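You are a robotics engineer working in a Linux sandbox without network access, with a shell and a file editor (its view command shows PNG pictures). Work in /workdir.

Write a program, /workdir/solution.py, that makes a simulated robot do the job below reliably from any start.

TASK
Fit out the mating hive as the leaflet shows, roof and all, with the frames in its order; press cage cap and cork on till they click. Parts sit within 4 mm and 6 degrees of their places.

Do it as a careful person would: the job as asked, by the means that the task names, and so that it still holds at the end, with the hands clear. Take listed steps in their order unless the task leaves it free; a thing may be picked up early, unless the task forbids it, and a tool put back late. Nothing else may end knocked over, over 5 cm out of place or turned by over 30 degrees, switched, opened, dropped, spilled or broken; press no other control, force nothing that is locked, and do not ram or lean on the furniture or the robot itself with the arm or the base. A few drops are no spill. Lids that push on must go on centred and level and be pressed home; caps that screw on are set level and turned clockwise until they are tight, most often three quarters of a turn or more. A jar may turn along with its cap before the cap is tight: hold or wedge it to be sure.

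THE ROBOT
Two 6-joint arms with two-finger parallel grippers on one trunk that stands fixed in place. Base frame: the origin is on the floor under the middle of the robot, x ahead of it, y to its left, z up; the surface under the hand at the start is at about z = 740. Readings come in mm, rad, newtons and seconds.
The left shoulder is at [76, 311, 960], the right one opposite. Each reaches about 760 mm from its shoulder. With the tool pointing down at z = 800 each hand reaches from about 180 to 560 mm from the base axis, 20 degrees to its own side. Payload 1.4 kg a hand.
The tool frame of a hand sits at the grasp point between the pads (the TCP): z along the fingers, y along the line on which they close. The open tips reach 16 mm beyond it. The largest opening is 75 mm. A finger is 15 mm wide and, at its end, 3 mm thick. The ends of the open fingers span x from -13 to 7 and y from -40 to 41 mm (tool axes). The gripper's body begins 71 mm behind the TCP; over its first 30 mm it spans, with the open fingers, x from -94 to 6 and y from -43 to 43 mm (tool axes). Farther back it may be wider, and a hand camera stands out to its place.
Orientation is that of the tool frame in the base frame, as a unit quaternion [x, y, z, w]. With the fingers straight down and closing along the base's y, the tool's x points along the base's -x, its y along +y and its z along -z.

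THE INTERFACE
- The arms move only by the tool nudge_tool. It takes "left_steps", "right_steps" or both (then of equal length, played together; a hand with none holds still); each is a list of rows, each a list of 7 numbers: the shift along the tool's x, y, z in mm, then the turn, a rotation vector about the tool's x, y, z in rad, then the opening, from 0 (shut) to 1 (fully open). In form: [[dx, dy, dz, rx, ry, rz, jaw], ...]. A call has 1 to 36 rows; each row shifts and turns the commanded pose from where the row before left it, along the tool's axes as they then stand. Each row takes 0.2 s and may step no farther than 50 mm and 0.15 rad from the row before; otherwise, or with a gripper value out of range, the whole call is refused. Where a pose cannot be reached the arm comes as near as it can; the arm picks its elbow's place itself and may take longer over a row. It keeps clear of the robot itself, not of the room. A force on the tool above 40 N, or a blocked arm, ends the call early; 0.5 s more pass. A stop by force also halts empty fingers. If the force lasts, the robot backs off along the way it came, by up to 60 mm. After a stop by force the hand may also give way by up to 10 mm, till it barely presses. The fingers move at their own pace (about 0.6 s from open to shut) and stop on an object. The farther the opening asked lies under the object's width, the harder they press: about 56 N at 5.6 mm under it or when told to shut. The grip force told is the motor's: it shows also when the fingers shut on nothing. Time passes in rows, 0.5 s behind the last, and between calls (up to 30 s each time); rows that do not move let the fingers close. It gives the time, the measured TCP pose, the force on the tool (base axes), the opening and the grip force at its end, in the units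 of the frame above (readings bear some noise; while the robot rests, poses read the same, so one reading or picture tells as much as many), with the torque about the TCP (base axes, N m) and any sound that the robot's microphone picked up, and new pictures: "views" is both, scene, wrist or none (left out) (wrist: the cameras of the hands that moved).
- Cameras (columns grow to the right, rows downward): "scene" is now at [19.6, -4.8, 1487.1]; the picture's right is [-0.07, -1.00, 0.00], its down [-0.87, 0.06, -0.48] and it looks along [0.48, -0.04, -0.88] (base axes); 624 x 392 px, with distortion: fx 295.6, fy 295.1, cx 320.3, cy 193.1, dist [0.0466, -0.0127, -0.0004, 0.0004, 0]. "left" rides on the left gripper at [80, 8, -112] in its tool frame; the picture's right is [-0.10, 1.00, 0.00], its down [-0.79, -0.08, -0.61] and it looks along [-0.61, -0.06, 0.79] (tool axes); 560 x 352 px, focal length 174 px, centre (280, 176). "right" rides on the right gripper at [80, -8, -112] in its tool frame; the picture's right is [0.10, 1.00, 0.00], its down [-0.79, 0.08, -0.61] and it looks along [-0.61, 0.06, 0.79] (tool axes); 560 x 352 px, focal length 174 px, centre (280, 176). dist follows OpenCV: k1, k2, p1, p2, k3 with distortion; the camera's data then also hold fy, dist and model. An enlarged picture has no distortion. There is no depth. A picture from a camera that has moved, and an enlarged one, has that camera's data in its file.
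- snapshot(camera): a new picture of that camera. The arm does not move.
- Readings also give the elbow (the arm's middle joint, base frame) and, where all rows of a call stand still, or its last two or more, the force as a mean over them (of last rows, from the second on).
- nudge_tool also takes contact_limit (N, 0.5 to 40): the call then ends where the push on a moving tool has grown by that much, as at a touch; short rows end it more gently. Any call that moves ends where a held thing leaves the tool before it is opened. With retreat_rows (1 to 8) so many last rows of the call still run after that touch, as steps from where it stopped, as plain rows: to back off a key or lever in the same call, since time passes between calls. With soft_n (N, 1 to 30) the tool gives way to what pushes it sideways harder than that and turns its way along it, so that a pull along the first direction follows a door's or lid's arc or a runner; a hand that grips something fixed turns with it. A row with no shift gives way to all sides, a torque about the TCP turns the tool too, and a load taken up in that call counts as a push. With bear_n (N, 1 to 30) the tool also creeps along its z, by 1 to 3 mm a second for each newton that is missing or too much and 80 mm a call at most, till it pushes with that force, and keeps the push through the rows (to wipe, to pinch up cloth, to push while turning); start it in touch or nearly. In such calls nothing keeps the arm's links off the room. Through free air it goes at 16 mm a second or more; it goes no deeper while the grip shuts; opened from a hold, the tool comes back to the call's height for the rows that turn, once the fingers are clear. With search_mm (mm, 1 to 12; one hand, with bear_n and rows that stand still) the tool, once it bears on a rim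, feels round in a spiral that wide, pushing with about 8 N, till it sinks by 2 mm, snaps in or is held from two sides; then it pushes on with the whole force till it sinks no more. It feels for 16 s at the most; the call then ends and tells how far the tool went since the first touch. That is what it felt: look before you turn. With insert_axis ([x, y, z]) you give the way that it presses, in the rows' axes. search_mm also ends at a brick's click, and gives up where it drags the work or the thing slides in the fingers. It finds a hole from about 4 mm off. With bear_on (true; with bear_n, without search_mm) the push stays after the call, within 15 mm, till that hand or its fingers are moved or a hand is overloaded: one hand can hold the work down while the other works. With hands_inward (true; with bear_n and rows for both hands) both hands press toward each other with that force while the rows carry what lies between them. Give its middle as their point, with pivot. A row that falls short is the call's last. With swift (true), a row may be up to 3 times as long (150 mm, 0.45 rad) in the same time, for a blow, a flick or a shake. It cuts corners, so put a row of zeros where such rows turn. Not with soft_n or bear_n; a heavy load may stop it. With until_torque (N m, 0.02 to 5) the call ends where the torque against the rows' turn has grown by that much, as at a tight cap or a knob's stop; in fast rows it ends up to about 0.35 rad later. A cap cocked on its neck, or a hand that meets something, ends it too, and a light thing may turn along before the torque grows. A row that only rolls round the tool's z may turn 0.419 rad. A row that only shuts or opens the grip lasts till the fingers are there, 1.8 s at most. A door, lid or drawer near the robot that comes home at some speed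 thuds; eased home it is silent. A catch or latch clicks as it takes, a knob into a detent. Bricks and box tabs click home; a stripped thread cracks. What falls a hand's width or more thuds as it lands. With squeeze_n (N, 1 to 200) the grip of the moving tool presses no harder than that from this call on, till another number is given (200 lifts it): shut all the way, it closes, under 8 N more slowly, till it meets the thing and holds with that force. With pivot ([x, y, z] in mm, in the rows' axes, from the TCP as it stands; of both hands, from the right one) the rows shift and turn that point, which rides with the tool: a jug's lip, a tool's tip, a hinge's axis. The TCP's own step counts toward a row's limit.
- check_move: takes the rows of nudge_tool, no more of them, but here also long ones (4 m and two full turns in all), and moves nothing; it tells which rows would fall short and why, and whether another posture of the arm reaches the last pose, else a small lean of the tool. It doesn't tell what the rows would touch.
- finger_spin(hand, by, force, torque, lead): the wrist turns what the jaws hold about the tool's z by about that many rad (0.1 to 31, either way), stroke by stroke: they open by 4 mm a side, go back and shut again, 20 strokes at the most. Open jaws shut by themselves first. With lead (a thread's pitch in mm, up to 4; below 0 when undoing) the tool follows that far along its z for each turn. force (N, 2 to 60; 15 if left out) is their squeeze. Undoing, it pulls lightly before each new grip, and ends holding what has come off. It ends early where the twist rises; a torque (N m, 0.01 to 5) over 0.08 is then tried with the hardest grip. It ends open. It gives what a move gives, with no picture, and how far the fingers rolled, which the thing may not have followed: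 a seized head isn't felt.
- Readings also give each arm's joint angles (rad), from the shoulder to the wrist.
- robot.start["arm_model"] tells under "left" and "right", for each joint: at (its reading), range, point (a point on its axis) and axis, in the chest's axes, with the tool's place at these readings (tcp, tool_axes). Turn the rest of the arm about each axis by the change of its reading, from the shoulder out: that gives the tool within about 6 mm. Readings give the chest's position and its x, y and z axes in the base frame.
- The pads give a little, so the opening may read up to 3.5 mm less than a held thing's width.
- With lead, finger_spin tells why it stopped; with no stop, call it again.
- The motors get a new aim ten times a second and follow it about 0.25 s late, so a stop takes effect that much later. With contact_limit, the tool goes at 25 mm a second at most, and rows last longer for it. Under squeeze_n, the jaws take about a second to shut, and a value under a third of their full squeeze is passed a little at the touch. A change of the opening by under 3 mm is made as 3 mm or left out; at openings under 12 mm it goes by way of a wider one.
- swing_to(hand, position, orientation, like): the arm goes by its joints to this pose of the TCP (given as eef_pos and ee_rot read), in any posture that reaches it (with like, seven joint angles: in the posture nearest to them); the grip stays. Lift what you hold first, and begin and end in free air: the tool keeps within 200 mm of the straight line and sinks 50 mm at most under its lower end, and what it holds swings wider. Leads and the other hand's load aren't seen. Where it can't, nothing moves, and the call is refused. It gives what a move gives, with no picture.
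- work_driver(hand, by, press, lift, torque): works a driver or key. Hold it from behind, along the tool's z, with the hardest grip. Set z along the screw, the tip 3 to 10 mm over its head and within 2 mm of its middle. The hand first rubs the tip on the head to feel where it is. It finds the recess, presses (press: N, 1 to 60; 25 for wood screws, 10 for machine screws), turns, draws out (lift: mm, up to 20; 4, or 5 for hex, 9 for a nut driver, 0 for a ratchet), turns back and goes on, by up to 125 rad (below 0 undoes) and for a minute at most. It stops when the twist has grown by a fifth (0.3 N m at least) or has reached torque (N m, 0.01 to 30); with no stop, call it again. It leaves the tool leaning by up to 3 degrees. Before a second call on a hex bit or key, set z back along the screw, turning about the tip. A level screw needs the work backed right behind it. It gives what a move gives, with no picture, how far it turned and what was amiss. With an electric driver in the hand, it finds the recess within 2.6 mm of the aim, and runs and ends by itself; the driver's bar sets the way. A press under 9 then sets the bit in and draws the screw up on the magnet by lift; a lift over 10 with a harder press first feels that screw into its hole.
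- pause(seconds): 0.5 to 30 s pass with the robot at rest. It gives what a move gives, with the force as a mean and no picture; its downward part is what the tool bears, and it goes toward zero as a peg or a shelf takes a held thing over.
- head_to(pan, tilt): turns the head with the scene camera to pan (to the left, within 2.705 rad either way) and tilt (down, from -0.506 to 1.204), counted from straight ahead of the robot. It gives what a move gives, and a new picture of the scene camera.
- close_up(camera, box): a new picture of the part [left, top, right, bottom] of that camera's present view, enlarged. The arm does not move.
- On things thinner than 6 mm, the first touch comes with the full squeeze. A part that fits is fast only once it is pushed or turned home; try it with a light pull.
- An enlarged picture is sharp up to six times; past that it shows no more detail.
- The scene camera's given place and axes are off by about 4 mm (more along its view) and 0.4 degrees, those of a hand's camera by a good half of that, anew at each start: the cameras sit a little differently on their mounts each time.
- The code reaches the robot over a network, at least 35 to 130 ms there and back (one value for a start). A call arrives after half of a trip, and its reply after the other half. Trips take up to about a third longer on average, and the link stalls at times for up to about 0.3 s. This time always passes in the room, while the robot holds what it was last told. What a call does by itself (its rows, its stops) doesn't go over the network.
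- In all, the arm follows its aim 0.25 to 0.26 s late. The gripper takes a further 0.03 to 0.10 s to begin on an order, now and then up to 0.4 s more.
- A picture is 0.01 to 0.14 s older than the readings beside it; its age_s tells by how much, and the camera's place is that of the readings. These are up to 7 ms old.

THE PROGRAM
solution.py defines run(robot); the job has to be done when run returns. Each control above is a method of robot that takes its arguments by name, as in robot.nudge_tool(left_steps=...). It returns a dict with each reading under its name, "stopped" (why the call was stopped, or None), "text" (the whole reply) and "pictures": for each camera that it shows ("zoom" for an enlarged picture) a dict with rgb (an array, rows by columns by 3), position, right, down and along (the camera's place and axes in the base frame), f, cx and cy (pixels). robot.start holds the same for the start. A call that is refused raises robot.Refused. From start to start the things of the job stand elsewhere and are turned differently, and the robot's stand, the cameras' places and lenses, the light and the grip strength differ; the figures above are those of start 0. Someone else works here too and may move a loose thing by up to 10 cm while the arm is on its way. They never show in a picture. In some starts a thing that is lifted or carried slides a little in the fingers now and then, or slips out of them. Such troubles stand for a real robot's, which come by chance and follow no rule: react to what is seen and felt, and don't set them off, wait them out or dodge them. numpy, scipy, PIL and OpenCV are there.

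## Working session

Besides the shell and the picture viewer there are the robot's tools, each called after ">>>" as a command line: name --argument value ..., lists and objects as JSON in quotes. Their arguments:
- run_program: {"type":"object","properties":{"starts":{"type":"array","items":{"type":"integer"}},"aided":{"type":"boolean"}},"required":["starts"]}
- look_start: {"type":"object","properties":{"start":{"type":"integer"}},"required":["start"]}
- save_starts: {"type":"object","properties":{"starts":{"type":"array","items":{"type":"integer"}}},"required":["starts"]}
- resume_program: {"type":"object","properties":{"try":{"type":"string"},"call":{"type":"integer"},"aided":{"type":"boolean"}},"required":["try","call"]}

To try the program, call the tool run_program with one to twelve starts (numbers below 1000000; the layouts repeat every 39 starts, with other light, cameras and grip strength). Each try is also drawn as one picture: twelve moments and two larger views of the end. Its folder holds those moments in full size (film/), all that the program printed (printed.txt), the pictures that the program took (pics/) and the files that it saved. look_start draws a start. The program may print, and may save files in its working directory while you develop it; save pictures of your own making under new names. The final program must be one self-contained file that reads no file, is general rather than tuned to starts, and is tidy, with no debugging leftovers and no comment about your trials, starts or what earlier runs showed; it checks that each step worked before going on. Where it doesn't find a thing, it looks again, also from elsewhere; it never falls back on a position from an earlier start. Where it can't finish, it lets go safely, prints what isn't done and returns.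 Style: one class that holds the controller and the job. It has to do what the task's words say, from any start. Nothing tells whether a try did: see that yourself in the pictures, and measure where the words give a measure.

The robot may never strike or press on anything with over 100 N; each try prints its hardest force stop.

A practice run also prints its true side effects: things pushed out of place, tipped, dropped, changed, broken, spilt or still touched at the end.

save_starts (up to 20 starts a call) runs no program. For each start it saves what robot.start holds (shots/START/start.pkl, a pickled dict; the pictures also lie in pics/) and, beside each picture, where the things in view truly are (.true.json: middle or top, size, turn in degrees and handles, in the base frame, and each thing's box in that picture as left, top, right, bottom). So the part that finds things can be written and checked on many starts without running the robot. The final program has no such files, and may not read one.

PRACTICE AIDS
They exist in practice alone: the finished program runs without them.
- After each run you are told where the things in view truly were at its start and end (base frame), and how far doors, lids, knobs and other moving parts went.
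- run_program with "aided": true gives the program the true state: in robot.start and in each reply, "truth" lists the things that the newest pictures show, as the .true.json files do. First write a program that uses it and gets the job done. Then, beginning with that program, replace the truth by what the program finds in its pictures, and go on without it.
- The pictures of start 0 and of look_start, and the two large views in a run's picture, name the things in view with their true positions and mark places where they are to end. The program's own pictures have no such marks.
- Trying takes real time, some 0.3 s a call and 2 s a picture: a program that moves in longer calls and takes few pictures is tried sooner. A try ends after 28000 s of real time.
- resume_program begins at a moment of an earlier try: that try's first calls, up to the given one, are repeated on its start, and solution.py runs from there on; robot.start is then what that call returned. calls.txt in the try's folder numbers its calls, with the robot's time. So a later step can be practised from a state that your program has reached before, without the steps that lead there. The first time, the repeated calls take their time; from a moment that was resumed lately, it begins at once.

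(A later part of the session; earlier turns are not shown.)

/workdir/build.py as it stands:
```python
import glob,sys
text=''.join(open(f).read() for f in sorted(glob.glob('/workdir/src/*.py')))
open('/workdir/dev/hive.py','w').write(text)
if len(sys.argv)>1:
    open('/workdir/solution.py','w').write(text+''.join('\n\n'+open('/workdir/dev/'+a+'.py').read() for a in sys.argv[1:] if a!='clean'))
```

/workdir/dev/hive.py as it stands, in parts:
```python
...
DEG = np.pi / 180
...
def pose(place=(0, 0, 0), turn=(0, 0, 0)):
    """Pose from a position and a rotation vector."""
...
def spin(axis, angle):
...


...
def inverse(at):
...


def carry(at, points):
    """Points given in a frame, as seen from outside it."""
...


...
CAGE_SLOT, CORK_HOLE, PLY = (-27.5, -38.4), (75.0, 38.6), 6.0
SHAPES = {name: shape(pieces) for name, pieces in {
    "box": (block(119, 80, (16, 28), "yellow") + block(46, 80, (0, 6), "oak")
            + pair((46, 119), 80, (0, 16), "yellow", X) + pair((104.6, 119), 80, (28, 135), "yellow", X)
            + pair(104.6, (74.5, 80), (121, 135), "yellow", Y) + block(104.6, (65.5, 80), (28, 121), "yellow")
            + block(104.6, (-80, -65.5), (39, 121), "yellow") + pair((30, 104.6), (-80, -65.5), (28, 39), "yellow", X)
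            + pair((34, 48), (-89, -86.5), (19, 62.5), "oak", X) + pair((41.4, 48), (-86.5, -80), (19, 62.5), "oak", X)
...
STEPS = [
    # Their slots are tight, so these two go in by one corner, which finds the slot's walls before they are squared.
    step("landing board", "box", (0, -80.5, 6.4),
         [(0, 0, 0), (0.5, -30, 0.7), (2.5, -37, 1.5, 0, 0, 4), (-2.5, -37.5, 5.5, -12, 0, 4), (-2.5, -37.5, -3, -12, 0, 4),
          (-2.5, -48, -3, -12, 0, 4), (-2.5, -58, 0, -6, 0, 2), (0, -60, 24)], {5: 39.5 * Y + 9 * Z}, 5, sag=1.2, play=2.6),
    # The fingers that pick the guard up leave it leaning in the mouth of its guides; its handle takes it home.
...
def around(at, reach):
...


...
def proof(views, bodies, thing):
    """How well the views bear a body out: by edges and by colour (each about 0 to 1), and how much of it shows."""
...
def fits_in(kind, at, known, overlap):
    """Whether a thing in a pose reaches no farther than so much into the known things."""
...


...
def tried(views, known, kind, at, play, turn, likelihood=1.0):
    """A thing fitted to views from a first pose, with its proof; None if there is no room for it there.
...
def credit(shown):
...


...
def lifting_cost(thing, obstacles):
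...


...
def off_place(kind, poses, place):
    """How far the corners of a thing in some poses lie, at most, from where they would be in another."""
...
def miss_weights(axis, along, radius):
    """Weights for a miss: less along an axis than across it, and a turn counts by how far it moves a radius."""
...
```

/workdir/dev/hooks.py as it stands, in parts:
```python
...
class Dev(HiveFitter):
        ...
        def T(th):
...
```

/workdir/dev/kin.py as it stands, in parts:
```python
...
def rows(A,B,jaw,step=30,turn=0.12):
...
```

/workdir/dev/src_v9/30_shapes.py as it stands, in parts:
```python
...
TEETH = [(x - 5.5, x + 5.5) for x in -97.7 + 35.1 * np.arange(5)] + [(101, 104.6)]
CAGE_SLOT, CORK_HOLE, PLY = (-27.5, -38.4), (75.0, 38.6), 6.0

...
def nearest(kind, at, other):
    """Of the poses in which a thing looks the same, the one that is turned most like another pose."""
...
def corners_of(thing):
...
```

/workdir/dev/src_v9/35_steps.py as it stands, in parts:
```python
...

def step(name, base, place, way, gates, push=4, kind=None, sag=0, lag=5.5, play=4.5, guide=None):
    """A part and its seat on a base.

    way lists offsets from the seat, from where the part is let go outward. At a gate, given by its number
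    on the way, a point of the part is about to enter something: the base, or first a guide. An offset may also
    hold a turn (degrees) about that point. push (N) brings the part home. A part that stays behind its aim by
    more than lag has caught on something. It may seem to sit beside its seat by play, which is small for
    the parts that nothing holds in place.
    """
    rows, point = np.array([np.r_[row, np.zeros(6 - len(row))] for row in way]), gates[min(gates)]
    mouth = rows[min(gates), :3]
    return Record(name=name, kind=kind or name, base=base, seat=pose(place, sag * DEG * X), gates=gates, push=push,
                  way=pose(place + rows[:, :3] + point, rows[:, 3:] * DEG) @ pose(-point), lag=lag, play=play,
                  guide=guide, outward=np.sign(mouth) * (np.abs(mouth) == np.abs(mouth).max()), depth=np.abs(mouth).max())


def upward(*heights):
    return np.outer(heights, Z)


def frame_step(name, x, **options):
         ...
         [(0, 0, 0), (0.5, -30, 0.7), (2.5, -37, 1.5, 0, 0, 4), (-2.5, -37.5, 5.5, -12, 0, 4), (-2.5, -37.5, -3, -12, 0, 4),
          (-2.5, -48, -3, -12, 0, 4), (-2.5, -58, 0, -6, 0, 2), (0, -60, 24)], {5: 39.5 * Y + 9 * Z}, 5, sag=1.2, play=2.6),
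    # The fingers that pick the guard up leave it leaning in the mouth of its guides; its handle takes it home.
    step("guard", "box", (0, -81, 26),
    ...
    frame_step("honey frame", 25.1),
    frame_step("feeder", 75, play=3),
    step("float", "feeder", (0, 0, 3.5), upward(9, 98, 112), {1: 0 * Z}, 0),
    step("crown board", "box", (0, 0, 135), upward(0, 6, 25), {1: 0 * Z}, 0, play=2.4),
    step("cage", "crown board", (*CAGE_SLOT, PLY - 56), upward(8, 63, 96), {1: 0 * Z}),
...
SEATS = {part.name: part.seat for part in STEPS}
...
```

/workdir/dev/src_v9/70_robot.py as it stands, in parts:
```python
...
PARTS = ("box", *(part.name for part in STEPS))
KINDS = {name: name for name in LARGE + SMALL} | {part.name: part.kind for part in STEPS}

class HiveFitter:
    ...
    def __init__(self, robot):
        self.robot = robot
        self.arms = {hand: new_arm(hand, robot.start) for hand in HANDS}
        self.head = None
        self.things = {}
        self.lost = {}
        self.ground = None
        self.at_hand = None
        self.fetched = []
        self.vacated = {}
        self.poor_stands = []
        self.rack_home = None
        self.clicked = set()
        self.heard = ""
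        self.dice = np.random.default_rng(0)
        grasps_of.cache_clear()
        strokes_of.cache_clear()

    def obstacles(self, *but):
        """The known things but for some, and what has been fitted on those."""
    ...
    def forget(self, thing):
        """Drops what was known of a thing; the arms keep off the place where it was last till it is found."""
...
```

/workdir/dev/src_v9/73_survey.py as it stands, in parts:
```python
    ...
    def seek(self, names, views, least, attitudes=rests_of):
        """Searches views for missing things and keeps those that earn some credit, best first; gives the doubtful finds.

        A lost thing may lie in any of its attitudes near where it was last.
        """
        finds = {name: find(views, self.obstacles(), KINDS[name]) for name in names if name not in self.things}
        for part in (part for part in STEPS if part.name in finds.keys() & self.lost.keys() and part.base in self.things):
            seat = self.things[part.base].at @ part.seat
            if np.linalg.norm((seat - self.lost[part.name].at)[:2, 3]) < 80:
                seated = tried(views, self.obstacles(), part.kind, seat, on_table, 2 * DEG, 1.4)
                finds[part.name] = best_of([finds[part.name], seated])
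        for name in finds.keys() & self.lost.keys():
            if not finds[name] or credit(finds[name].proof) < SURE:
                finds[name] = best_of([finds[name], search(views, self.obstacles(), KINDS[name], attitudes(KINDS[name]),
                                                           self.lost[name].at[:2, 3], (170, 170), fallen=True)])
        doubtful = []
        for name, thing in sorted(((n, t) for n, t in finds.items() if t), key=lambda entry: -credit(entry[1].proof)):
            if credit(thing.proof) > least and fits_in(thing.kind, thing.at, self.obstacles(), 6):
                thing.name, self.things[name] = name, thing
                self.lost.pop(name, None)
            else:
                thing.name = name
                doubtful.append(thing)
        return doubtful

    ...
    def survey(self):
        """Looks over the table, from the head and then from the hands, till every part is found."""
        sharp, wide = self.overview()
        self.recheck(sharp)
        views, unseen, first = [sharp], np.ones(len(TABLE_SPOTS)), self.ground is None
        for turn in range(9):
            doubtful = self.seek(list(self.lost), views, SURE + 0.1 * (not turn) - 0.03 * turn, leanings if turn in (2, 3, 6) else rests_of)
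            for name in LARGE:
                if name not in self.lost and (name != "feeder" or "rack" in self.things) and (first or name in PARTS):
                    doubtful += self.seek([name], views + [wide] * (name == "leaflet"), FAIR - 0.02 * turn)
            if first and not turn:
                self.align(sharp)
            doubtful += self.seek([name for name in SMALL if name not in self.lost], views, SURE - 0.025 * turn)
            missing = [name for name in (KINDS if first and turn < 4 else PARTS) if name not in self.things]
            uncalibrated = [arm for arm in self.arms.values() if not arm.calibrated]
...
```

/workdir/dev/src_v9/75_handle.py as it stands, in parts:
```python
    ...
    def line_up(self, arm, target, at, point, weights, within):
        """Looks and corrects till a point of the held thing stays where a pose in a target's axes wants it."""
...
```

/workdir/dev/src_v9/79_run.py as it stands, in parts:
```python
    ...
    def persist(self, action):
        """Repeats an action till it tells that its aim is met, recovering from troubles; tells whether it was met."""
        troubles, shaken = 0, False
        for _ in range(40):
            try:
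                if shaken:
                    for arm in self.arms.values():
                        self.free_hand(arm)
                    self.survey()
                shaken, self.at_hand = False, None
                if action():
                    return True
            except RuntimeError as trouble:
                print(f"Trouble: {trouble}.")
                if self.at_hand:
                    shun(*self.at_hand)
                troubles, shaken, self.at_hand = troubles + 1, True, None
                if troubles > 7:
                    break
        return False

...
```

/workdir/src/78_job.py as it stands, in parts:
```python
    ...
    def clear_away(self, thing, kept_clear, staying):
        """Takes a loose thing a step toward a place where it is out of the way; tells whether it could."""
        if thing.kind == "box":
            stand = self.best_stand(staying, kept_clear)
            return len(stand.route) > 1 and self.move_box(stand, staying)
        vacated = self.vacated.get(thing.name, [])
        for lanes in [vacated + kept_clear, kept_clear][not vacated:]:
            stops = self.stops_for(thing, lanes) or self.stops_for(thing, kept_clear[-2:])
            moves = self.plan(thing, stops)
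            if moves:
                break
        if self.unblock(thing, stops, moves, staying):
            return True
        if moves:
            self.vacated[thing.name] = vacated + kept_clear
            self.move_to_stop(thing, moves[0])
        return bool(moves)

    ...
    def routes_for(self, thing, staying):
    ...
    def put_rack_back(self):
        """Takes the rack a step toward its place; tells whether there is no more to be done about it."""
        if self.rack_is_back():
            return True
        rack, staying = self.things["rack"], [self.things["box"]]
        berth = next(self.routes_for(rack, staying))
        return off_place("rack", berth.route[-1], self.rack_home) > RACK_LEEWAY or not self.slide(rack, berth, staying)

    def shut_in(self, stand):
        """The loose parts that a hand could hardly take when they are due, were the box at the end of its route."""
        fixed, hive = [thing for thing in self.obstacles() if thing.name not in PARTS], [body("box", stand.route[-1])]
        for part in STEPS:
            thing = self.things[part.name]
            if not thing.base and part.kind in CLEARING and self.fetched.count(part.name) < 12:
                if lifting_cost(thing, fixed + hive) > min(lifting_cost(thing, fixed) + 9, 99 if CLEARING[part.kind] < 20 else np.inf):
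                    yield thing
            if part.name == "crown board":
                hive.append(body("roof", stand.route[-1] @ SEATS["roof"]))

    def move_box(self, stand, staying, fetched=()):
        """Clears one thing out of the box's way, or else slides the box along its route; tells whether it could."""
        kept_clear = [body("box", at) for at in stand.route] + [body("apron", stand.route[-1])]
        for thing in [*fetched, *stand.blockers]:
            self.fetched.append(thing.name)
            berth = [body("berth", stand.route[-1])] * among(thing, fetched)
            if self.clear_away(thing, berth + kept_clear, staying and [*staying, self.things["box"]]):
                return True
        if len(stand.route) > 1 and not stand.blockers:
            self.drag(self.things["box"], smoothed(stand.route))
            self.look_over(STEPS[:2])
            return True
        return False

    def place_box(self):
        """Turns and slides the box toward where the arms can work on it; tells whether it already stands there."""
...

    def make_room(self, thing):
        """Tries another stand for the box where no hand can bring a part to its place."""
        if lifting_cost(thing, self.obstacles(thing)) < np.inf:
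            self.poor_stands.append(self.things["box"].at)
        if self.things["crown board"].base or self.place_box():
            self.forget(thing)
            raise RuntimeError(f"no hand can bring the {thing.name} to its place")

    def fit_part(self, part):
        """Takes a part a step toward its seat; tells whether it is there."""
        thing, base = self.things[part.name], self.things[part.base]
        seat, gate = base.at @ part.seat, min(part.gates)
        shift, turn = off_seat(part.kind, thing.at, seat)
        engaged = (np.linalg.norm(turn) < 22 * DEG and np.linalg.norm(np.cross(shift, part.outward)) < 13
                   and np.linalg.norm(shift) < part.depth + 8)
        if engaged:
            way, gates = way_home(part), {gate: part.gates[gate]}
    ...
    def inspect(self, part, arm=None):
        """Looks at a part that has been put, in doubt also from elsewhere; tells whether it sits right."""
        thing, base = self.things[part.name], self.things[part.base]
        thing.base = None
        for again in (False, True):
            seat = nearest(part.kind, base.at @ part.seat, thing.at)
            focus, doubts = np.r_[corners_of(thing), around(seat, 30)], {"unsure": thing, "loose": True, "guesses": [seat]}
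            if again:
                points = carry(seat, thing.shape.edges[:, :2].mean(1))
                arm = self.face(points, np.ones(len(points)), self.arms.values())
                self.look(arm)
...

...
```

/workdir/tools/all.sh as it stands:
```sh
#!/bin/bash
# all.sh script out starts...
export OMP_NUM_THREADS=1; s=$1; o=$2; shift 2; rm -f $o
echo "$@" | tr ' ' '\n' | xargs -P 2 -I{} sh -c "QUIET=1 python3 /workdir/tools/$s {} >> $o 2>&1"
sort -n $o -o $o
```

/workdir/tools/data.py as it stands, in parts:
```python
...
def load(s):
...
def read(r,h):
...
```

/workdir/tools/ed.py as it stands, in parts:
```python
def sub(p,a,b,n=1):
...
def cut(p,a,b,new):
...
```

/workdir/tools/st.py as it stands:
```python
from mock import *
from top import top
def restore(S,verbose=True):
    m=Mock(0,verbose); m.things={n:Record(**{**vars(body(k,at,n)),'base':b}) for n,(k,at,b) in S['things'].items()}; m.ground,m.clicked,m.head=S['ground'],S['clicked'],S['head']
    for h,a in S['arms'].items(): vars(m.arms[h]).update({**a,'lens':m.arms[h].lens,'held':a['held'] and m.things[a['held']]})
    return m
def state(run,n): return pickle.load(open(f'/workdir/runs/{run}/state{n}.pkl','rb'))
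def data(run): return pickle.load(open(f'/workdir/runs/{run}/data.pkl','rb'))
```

```bash
cd /workdir/tools; export OMP_NUM_THREADS=1; cat > bias.py <<'EOF'
from st import *
KIND={'hive box':'box','mouse guard':'guard','frame feeder':'feeder','feeder float':'float','queen cage':'cage','cage cap':'cap','feed cork':'cork','hive roof':'roof'}
D={p.name:[] for p in STEPS}
for run in sys.argv[1:]:
    try: T=list(pickle.load(open(f'{run}/alltruth.pkl','rb')).values()); b=[t for t in T if t['name']=='hive box'][0]
    except Exception: continue
    B=pose(b['centre'],b['yaw']*DEG*Z)@pose(-SHAPES['box'].middle); at={'box':B}
    for p in STEPS:
        at[p.name]=seat=at[p.base]@p.seat; want=carry(seat,SHAPES[p.kind].middle)
        t=min((t for t in T if KIND.get(t['name'],t['name'])==p.kind),key=lambda t:np.linalg.norm(t['centre']-want))
        d=(t['centre']-want)@B[:3,:3]
        if np.linalg.norm(d)<6: D[p.name].append(d)
for n,d in D.items(): d=np.array(d); print('%-20s'%n,len(d),d.mean(0).round(1),d.std(0).round(1),d.min(0).round(1),d.max(0).round(1))
EOF
python3 bias.py ../runs/02[7-9]* ../runs/03[0-2]*; grep -h "RESULT feeder\|RESULT float\|RESULT crown" -A0 ../runs/03[12]*/log.txt | cut -c1-80 | sort -k3,3 | awk '{$1="";print}' | tr '\n' ';'; grep -B22 "RESULT feeder" ../runs/032_start91/log.txt | cut -c1-170 | tail -22
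```

```text
landing board        28 [-0.2  0.7  0.1] [0.7 0.6 0. ] [-1.6 -1.2  0.1] [1.3 1.6 0.1]
guard                23 [-0.1 -0.   0.5] [0.7 0.4 0. ] [-1.2 -0.7  0.5] [1.3 0.9 0.5]
foundation frame     23 [0.1 0.4 0.5] [0.7 1.3 0. ] [-1.2 -2.5  0.5] [1.5 2.1 0.5]
brood frame          23 [0.5 0.1 0.5] [0.5 0.9 0. ] [-0.3 -1.8  0.5] [1.7 1.5 0.5]
second brood frame   22 [-0.3  0.1  0.5] [0.6 1.  0. ] [-1.1 -2.   0.5] [1.  2.  0.5]
honey frame          22 [-0.2  0.3  0.5] [0.5 1.1 0. ] [-1.5 -2.1  0.5] [1.  2.1 0.5]
feeder               22 [-1.1 -0.2  0.5] [0.7 1.3 0. ] [-2.5 -2.4  0.5] [0.1 1.9 0.5]
float                22 [-1. -0.  1.] [1.8 1.6 0. ] [-4.  -3.3  1. ] [2.2 2.5 1. ]
crown board          21 [ 0.1 -0.3  0.5] [1.2 0.9 0. ] [-2.5 -2.5  0.5] [2.4 1.3 0.5]
cage                 21 [-0.1  0.3  0. ] [1.3 1.1 0. ] [-2.8 -1.6  0. ] [1.9 2.9 0. ]
cork                 19 [-1.1 -0.8  0.5] [1.3 1.  0. ] [-3.6 -3.7  0.5] [1.1 1.3 0.5]
cap                  17 [-0.5  0.2  0.5] [1.3 1.2 0. ] [-2.8 -1.6  0.5] [1.3 2.9 0.5]
roof                 17 [-0.1  0.1  0.5] [1.1 0.8 0. ] [-2.3 -1.5  0.5] [1.9 1.7 0.5]
;;;;;;;;;;;;;;;;;;;;;;;;;;;;;;;;;;;;;;;;;;;;;;;;;;;;;;;;;;;;;;; RESULT crown board True [1.6 0.5 0] [0 0 0.2]; RESULT crown board True [-0.9 1 0] [0 0 1.1]; RESULT crown board True [0.1 -1.2 0] [0 0 0.4]; RESULT crown board False [3.8 5.7 0] [0 0 -0.2]; RESULT crown board True [0 0.1 0] [0 0 -0.1]; RESULT crown board False [4.1 6 0] [0 0 -0.2]; RESULT crown board True [0.5 -0.6 0] [0 0 0.3]; RESULT crown board True [-0.2 -1.7 0] [0 0 0.1]; RESULT crown board True [0.5 0.5 0] [0 0 0]; RESULT crown board True [-0.4 0.5 0] [0 0 0.1]; RESULT crown board True [0.2 0.9 0] [0 0 -0.3]; RESULT crown board True [1.3 -0.6 0] [0 0 0]; RESULT crown board True [1 0.8 0] [0 0 0.1]; RESULT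 crown board False [-0.1 -3.4 0] [0 0 0]; RESULT crown board True [0.8 -0.2 0] [0 0 0.3]; RESULT crown board True [0.2 0.2 0] [0 0 -0.1]; RESULT crown board True [-0.4 -0.7 0] [0 0 0]; RESULT crown board True [0.3 1.1 0] [0 0 -0.2]; RESULT crown board True [0.1 -0.6 0] [0 0 0.1]; RESULT crown board True [0.5 0.9 0] [0 0 -0.8]; RESULT crown board True [-0.3 0.2 0] [0 0 -0.3]; RESULT crown board False [2.1 1.6 0] [0 0 -0.6]; RESULT crown board True [0.9 -0.1 0] [0 0 0.3]; RESULT crown board True [0.2 0.4 0] [0 0 0]; RESULT crown board True [0.1 -0.3 0] [0 0 -0.2]; RESULT crown board True [0.7 -0.5 0] [0 0 0.6]; RESULT crown board True [-0.2 -0.3 0] [0 0 -0.1]; RESULT crown board True [0.6 -1.1 0] [0 0 0.4]; RESULT feeder True [-1.4 0.8 0] [0 0 0.1]; RESULT feeder True [0.3 -1.1 0] [0 0 -0.4]; RESULT feeder True [-1.2 -0.3 0] [0 0 0.1]; RESULT feeder True [-1.8 1.1 0] [0 0 0.2]; RESULT feeder True [-0.1 -1.5 0] [0 0 -0.3]; RESULT feeder True [0.4 0.2 0] [0 0 0]; RESULT feeder True [0.4 -0.2 0] [0 0 0]; RESULT feeder True [0.4 0.3 0] [0 0 0.1]; RESULT feeder True [0.5 -1.3 0] [0 0 0.2]; RESULT feeder True [0.5 -0.5 0] [0 0 0.1]; RESULT feeder True [0.1 -0.1 0] [0 0 -0.3]; RESULT feeder True [-1.4 0 0] [0 0 -0.3]; RESULT feeder True [0.1 1 0] [0 0 -0.1]; RESULT feeder True [-0.2 -0.7 0] [0 0 0.3]; RESULT feeder True [-0.5 -1.3 0] [0 0 -0.7]; RESULT feeder True [-1.4 -1.4 0] [0 0 0]; RESULT feeder True [-1.5 1.5 0] [0 0 -0.2]; RESULT feeder True [-0.3 -0.4 0] [0 0 0.4]; RESULT feeder True [-1.7 -1.4 0] [0 0 -0.1]; RESULT feeder True [-0.6 -0.8 0] [0 0 -0.1]; RESULT feeder True [0 -0.5 0] [0 0 0.6]; RESULT feeder True [-1.9 -1.4 0] [0 0 -0.1]; RESULT feeder True [0.3 1 0] [0 0 -0.1]; RESULT feeder True [0.3 -1.3 0] [0 0 0.1]; RESULT float True [0.3 -0.5 0] [0 0 -0.1]; RESULT float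 True [2.2 2.1 0] [0 0 0.1]; RESULT float True [-0.4 -1.9 0] [0 0 0.3]; RESULT float True [3.3 0 0] [0 0 0.4]; RESULT float True [2.9 0 0] [0 0 0.1]; RESULT float True [-0.1 -0.9 0] [0 0 0.4]; RESULT float True [0.2 0.1 0] [0 0 0.3]; RESULT float True [1 1.4 0] [0 0 0.1]; RESULT float True [0.8 -0.2 0] [0 0 0.3]; RESULT float True [2.8 1.8 0] [0 0 0]; RESULT float True [0.6 -2.6 0] [0 0 -0.1]; RESULT float True [-1.4 -1.1 0] [0 0 0];664|1000   opening 10.5
665|1002   show
668|1008   look r [1.3 -1.1 -0.6] grip[-1 0 2 0 0 0] 0.64 st0.59 float 0.51 rel[0.6 -0.3 -1.2] tilt 15/15 TRUE[89.3 26.5 206.5] y67 ; feede 0.82 rel[0.7 -0.8 -0.5] TRUE[7
671|1013   look r [0.7 -0.9 -1] grip[0 0 -1 1 0 0] 0.64 st0.07 float 0.48 rel[0.8 0.6 -0.1] tilt 2/3 TRUE[69.2 -4.9 155.5] y0 ; feede 0.78 rel[0.8 -0.4 -0.5] TRUE[74 -1.3
675|1018   look r [0.2 -0.8 -0.4] grip[0 0 0 0 0 0] 0.67 st0.08 float 0.61 rel[1.3 0.4 -0.4] tilt 1/0 TRUE[74.6 -2.1 135.5] y0 ; feede 0.78 rel[0.7 -0.6 -0.5] TRUE[74 -1.
676|1020   settle 1.9>1.0/1
678|1020   look r [0.1 -0.2 0.1] grip[0 0 0 0 0 0] 0.67 st0.07 float 0.62 rel[1.4 -0.2 -0.6] tilt 2/1 TRUE[74 -1.3 138.5] y0 ; feede 0.77 rel[0.8 -0.7 -0.5] TRUE[74 -1.3 
680|1023   settle 1.3>1.0/2
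682|1023   look r [0 0.1 0.3] grip[0 0 0 0 0 0] 0.67 st0.07 float 0.62 rel[1.1 0.3 -0.4] tilt 2/1 TRUE[73.8 -2.7 138.5] y1 ; feede 0.79 rel[0.8 -0.7 -0.5] TRUE[74 -1.3 37
688|1032   feed 2.3 [2.5 0.6 2.3 0.1 -0.1 0.1] [0 -1 3]
693|1037   look r [-0.3 0 -2.1]  0.65  float 0.51 rel[1.7 0.4 -1] TRUE[71 -2.3 41.5] y-1
693|1037 RESULT float True [0.8 -0.2 0] [0 0 0.3]
695|1042   head 0.64 found 0.62 rel[0.8 0.3 -0.5] TRUE[-81.2 1.9 37.5] y0
695|1042 RESULT foundation frame True [-0.3 1.2 0] [0 0 -0.1]
696|1042   head 0.64 brood 0.69 rel[-0.2 0 -0.5] TRUE[-45 0.4 37.5] y0
696|1042 RESULT brood frame True [0.5 -0.1 0] [0 0 -0.3]
697|1042   head 0.63 secon 0.66 rel[-0.4 0.6 -0.5] TRUE[-10 0.5 37.5] y-1
697|1042 RESULT second brood frame True [-1.2 0.9 0] [0 0 -0.7]
698|1042   head 0.63 honey 0.42 rel[0.7 -0.5 -0.5] TRUE[23.6 0.8 37.5] y0
698|1042 RESULT honey frame True [-0.8 0.6 0] [0 0 -0.4]
699|1042   head 0.63 feede 0.79 rel[0.2 -0.4 -0.5] TRUE[73.2 -1.9 37.5] y0
699|1042 RESULT feeder True [-1.7 -1.4 0] [0 0 -0.1]
```

```bash
cd /workdir/tools; export OMP_NUM_THREADS=1; cat >> bias.py <<'EOF'
print()
R={}
for run in sys.argv[1:]:
    try: T={t['name']:t for t in pickle.load(open(f'{run}/alltruth.pkl','rb')).values()}
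    except Exception: continue
    for a,b,near in (('feed cork','crown board',CORK_HOLE),('queen cage','crown board',CAGE_SLOT),('feeder float','frame feeder',(0,0))):
        if a in T and b in T:
            d=((np.array(T[a]['centre'])-T[b]['centre'])@spin(Z,T[b]['yaw']*DEG)[:3,:3])[:2]
            if np.linalg.norm(d-near)<6: R.setdefault(a,[]).append(d)
for n,d in R.items(): d=np.array(d); print(n,len(d),d.mean(0).round(2),d.std(0).round(2),d.min(0).round(1),d.max(0).round(1))
EOF
python3 bias.py ../runs/02[0-9]* ../runs/03[0-2]* | tail -3; cat /tmp/m.txt; python3 - <<'EOF'
import json,glob
print(json.load(open('/workdir/start0/pics/000_scene.json')).keys())
for f in glob.glob('/workdir/shots/0/pics/*scene*.true.json'): print(open(f).read()[:700])
EOF
```

```text
feed cork 21 [73.89 38.16] [0.37 0.44] [73.2 37.3] [74.7 38.8]
queen cage 23 [-27.77 -37.85] [0.6  0.64] [-28.6 -39.1] [-26.7 -36.5]
feeder float 25 [-0.35  0.05] [1.29 1.27] [-3.  -2.6] [2.  2.2]
4 166s sim1057 looks111 shove(landi,l60,-20) rake(guard,l100,61) sweep(l 0.98) shove(guard,l40,24) stop(cork,l2) stop(cap,r3) stop(feede,l2) drag(box) drag(box) lan:l10 rake(guard,l60,34) sweep(l 0.91) gua:l15 gua:r2 fou:l7 bro:l7 sec:l7 hon:l7 fee:l9 flo:l10 cro:r3 stop(cage,l7) cag:l6 stop(cork,l5) cor:r7 cap:r8 roo:r12
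dict_keys(['position', 'right', 'down', 'along', 'f', 'cx', 'cy', 'fy', 'dist', 'model', 'age_s'])
{"time_s": 0.0, "things": [{"name": "hive box", "centre": [496.0, 12.0, 807.0], "size": [238.0, 169.0, 135.0], "yaw": -83.0, "tilt": 0, "foot_top_z": [740.0, 875.0], "box": [250, 116, 348, 203]}, {"name": "landing board", "centre": [617.0, 245.0, 753.0], "size": [90.0, 79.0, 26.0], "yaw": 170.0, "tilt": 0, "foot_top_z": [740.0, 766.0], "box": [208, 132, 241, 156]}, {"name": "mouse guard", "centre": [760.0, 351.0, 745.0], "size": [80.0, 26.0, 56.0], "yaw": -179.0, "tilt": 60, "foot_top_z": [720.0, 771.0], "box": [185, 99, 207, 123]}, {"name": "foundation frame", "centre": [457.0, 357.0, 797.0], "size": [19.0, 146.0, 94.0], "yaw": -97.0, "tilt": 0, "foot_top_z": [750.0, 844.0], "box": [151, 15
```

```bash
cd /workdir; cat /tmp/m.txt; ps aux | grep mock.py | grep -v grep | cut -c1-160
```

```text
4 166s sim1057 looks111 shove(landi,l60,-20) rake(guard,l100,61) sweep(l 0.98) shove(guard,l40,24) stop(cork,l2) stop(cap,r3) stop(feede,l2) drag(box) drag(box) lan:l10 rake(guard,l60,34) sweep(l 0.91) gua:l15 gua:r2 fou:l7 bro:l7 sec:l7 hon:l7 fee:l9 flo:l10 cro:r3 stop(cage,l7) cag:l6 stop(cork,l5) cor:r7 cap:r8 roo:r12
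5 196s sim1099 looks116 drag(rack) rake(guard,l60,32) sweep(l 0.98) shove(guard,l80,48) stop(feede,r2) drag(box) drag(box) stop(float,l3) stop(landi,l10) stop(landi,l3) lan:l17 stop(guard,l7) gua:l14 gua:r2 fou:l9 bro:l9 sec:l10 hon:l9 fee:r4 flo:l8 stop(crown,r1) cro:r1 cag:l6 stop(cork,r3) cor:r3 cap:r5 shove(roof,r100,18) shove(roof,r100,20) roo:r13
6 364s sim1275 looks133 stop(feede,l2) shove(landi,l40,-8) rake(landi,l60,9) sweep(l 0.98) drag(rack) rake(landi,l20,-0) sweep(l 1.0) rake(landi,r40,15) sweep(r 1.0) rake(guard,l20,4) sweep(l 1.0) rake(guard,l100,-68) sweep(l 0.98) stop(float,l3) drag(box) rake(cap,r20,-17) stop(float,l4) rake(cap,r20,-17) sweep(r 0.81) stop(cap,r15) drag(box) lan:l14 gua:l18 gua:r2 fou:l11 bro:l10 sec:l9 hon:l9 fee:l9 flo:r11 cro:r6 cag:l14 cor:r3 cap:r14 shove(roof,r120,15) roo:r12
7 153s sim978 looks102 shove(landi,l40,15) rake(guard,l120,70) sweep(l 0.98) stop(float,l2) drag(box) drag(box) stop(landi,l13) lan:l20 shove(guard,l40,20) gua:l16 gua:r2 fou:l7 bro:l7 sec:l7 hon:l7 fee:l7 flo:l8 stop(crown,r1) cro:r1 cag:l15 stop(cork,r4) cor:r3 cap:r5 shove(roof,r60,11) roo:r10
agent    17670  0.0  0.1   5260  4184 ?        S    02:05   0:00 /bin/bash ./all.sh mock.py /tmp/m.txt 5 4 16 6 7 1 15 28 13 2 11 38
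agent    17676  0.0  0.0   3660  2408 ?        S    02:05   0:00 xargs -P 2 -I{} sh -c QUIET=1 python3 /workdir/tools/mock.py {} >> /tmp/m.txt 2>&1
agent    17870  0.0  0.1   5260  4176 ?        S    02:08   0:00 sh -c QUIET=1 python3 /workdir/tools/mock.py 16 >> /tmp/m.txt 2>&1
agent    17899  0.0  0.1   5260  4196 ?        S    02:17   0:00 sh -c QUIET=1 python3 /workdir/tools/mock.py 1 >> /tmp/m.txt 2>&1
```

```bash
cd /workdir; cat > /tmp/e2.py <<'EOF'
import sys; sys.path[:0]=['/workdir/tools','/workdir']
from ed import *
sub('30_shapes.py','(-27.5, -38.4), (75.0, 38.6), 6.0','(-27.8, -38.0), (74.0, 38.2), 6.0')
sub('35_steps.py','def step(name, base, place, way, gates, push=4, kind=None, sag=0, lag=5.5, play=4.5, guide=None):',
 'def step(name, base, place, way, gates, push=4, kind=None, sag=0, lag=5.5, play=4.5, guide=None, creeps=(0,), centred=False):')
sub('35_steps.py','''    the parts that nothing holds in place.
''','''    the parts that nothing holds in place; those are also centred before they are let go. creeps tells how far out
    of its seat a part may be found later on.
''')
cut('35_steps.py','    mouth = rows[min(gates), :3]','def upward','''    mouth, seat = rows[min(gates), :3], pose(place, sag * DEG * X)
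    outward = np.sign(mouth) * (np.abs(mouth) == np.abs(mouth).max())
    return Record(name=name, kind=kind or name, base=base, seat=seat, haunts=pose(np.outer(creeps, outward)) @ seat,
                  way=pose(place + rows[:, :3] + point, rows[:, 3:] * DEG) @ pose(-point), gates=gates, guide=guide,
                  outward=outward, depth=np.abs(mouth).max(), push=push, lag=lag, play=play, centred=centred)


''')
sub('35_steps.py','''(0, -60, 24)], {5: 39.5 * Y + 9 * Z}, 5, sag=1.2, play=2.6),''','''(0, -60, 24)], {5: 39.5 * Y + 9 * Z}, 5,
         sag=1.2, play=2.6, creeps=(0, 11, 22)),''')
sub('35_steps.py','frame_step("feeder", 75, play=3),','frame_step("feeder", 74.2, play=3, centred=True),')
sub('35_steps.py','upward(9, 98, 112), {1: 0 * Z}, 0),','upward(9, 98, 112), {1: 0 * Z}, 0, centred=True),')
sub('35_steps.py','0, play=2.4),','0, play=2.4, centred=True),')
sub('75_handle.py','''        if part.name == "crown board":
            self.line_up(arm, base, way[0], 0 * Z, miss_weights(Z, 0, radius), 1.2)''','''        if part.centred:
            self.line_up(arm, self.things["box"], SEATS.get(part.base, pose()) @ way[0], 0 * Z, miss_weights(Z, 0, radius), 1.2)''')
# haunts
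sub('78_job.py','''            focus, doubts = np.r_[corners_of(thing), around(seat, 30)], {"unsure": thing, "loose": True, "guesses": [seat]}
''','''            haunts = [nearest(part.kind, at, seat) for at in base.at @ part.haunts]
            focus, doubts = np.r_[corners_of(thing), around(seat, 30)], {"unsure": thing, "loose": True, "guesses": haunts}
''')
sub('73_survey.py','''            seat = self.things[part.base].at @ part.seat
            if np.linalg.norm((seat - self.lost[part.name].at)[:2, 3]) < 80:
                seated = tried(views, self.obstacles(), part.kind, seat, on_table, 2 * DEG, 1.4)
''','''            for at in self.things[part.base].at @ part.haunts:
                near = np.linalg.norm((at - self.lost[part.name].at)[:2, 3]) < 80
                seated = near and tried(views, self.obstacles(), part.kind, at, on_table, 2 * DEG, 1.4)
''')
sub('73_survey.py','''            if credit(thing.proof) > least and fits_in(thing.kind, thing.at, self.obstacles(), 6):''',
'''            unconfirmed = name in self.lost and proof(views[1:], [*self.obstacles(), thing], thing).share < 0.4
            if credit(thing.proof) > least + 0.12 * unconfirmed and fits_in(thing.kind, thing.at, self.obstacles(), 6):''')
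sub('73_survey.py','''        A lost thing may lie in any of its attitudes near where it was last.''','''        A lost thing may lie in any of its attitudes near where it was last; it needs more credit if no hand sees it.''')
sub('73_survey.py','SURE + 0.1 * (not turn) - 0.03 * turn, leanings if turn in (2, 3, 6) else rests_of)','SURE - 0.03 * turn, leanings if turn in (2, 3, 4, 6) else rests_of)')
# make_room
cut('78_job.py','    def make_room(','    def fit_part(','''    def make_room(self, thing):
        """Where no hand can bring a part to its place, first has it looked for anew, then tries another stand for the box."""
        if thing.name in self.doubted and not self.things["crown board"].base:
            if lifting_cost(thing, self.obstacles(thing)) < np.inf:
                self.poor_stands.append(self.things["box"].at)
            if not self.place_box():
                return
        self.doubted.add(thing.name)
        self.forget(thing)
        raise RuntimeError(f"no hand can bring the {thing.name} to its place")

''')
sub('70_robot.py','        self.fetched = []\n','        self.cleared = []\n        self.doubted = set()\n')
sub('78_job.py',' and self.fetched.count(part.name) < 12:',':')
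sub('78_job.py','            self.fetched.append(thing.name)\n','')
sub('78_job.py','''        vacated = self.vacated.get(thing.name, [])
''','''        if self.cleared.count(thing.name) > 12:
            return False
        self.cleared.append(thing.name)
        vacated = self.vacated.get(thing.name, [])
''')
sub('78_job.py','''        berth = next(self.routes_for(rack, staying))
        return off_place(''','''        berth = next(self.routes_for(rack, staying), None)
        return not berth or off_place(''')
sub('79_run.py','except RuntimeError as trouble:','except TROUBLES as trouble:',0)
sub('70_robot.py','''KINDS = {name''','''TROUBLES = (RuntimeError, LookupError, ValueError)  # a step has gone wrong, or a plan has nothing to choose from
KINDS = {name''')
EOF
python3 /tmp/e2.py; grep -n "def sub" -A12 tools/ed.py | head -30; sleep 240; cat /tmp/m.txt | tail -n +5
```

```text
1:def sub(p,a,b,n=1):
2-    p='/workdir/src/'+p if '/' not in p else p; s=open(p).read(); assert s.count(a)>=1,(p,a[:60]); open(p,'w').write(s.replace(a,b) if n==0 else s.replace(a,b,n))
3-def cut(p,a,b,new):
4-    p='/workdir/src/'+p if '/' not in p else p; s=open(p).read(); i=s.index(a); j=s.index(b,i) if b else len(s); open(p,'w').write(s[:i]+new+s[j:])
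16 582s sim1617 looks173 drag(rack) drag(box) rake(landi,l120,13) sweep(l 0.98) rake(landi,r80,-10) stop(float,r6) stop(feede,r7) rake(landi,r120,56) sweep(r 0.91) rake(cage,r20,20) sweep(r 1.0) stop(cage,r24) stop(landi,l15) stop(float,l4) drag(rack) rake(guard,l40,-13) sweep(l 0.67) shove(guard,l80,-50) stop(cap,r18) drag(box) drag(rack) stop(cap,l10) stop(landi,l4) lan:l11 drag(rack) shove(guard,l20,2) rake(guard,l60,-4) sweep(l 0.91) shove(guard,l40,-6) gua:l23 gua:r6 fou:l13 bro:l12 sec:l13 hon:l14 fee:r5 stop(float,l2) flo:l17 cro:r7 stop(cage,r10) cag:r6 stop(cork,r3) cor:r3 cap:l20 shove(roof,r80,9) shove(roof,r120,18) roo:r14
15 79s sim845 looks87 rake(guard,l80,48) sweep(l 0.98) stop(float,l3) stop(feede,l1) drag(box) lan:r10 stop(guard,l12) gua:l4 gua:r1 fou:l4 bro:l3 sec:l3 hon:l3 fee:l4 flo:l4 cro:r2 cag:l10 cor:r15 cap:r7 roo:r3
```

```bash
cd /workdir; cat /tmp/m.txt | tail -n +7; pkill -f all.sh; pkill xargs; pkill -f mock.py; python3 build.py; cd tools; export OMP_NUM_THREADS=1; QUIET=1 timeout 300 python3 mock.py 3; cd ..; python3 build.py hooks full; python3 -m pyflakes dev/hive.py 2>/dev/null | head
```

```text
28 179s sim1005 looks104 rake(landi,l60,13) sweep(l 0.91) shove(guard,l80,-51) stop(cap,r3) stop(float,l2) stop(cork,r2) drag(box) stop(landi,l10) lan:l13 shove(guard,l40,-11) gua:l18 gua:r4 fou:l7 bro:l7 sec:l6 hon:l5 fee:l5 flo:l6 stop(crown,r1) cro:r3 cag:l6 cor:r3 cap:r8 shove(roof,r120,-23) shove(roof,r100,-6) roo:r12
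3 81s sim945 looks99 stop(float,r5) stop(cap,r4) drag(box) <lan33> stop(roof,r3) stop(landi,l5) lan:r3 stop(feede,l1) gua:l5 gua:r2 fou:l6 bro:l6 sec:l6 hon:l8 fee:l4 flo:r7 UNREACH UNREACH UNREACH UNREACH HIT(box -7 thread:2036<travel:2023) HIT(brood frame -7 thread:2036<travel:2023) HIT(second brood frame -9 thread:2036<travel:2023) cro:r2 cag:l10 stop(cork,r3) cor:l8 cap:r5 roo:r3
```

```bash
cd /workdir; cat > /tmp/e3.py <<'EOF'
import sys; sys.path[:0]=['/workdir/tools','/workdir']
from ed import *
sub('75_handle.py','''            self.line_up(arm, self.things["box"], SEATS.get(part.base, pose()) @ way[0], 0 * Z, miss_weights(Z, 0, radius), 1.2)''',
'''            box = self.things["box"]
            true_base = nearest(base.kind, SEATS.get(part.base, pose()), inverse(box.at) @ base.at)
            self.line_up(arm, box, true_base @ way[0], 0 * Z, miss_weights(Z, 0, radius), 1.2)''')
EOF
python3 /tmp/e3.py; python3 build.py; cd tools; export OMP_NUM_THREADS=1; QUIET=1 timeout 300 python3 mock.py 3; cd ..; python3 build.py hooks full
```

```text
3 83s sim938 looks97 stop(float,r5) stop(cap,r4) drag(box) <lan33> stop(roof,r3) stop(landi,l5) lan:r3 stop(feede,l1) gua:l5 gua:r2 fou:l6 bro:l6 sec:l6 hon:l8 fee:l4 flo:r7 cro:r2 cag:l10 stop(cork,r3) cor:l8 cap:r5 roo:r3
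```

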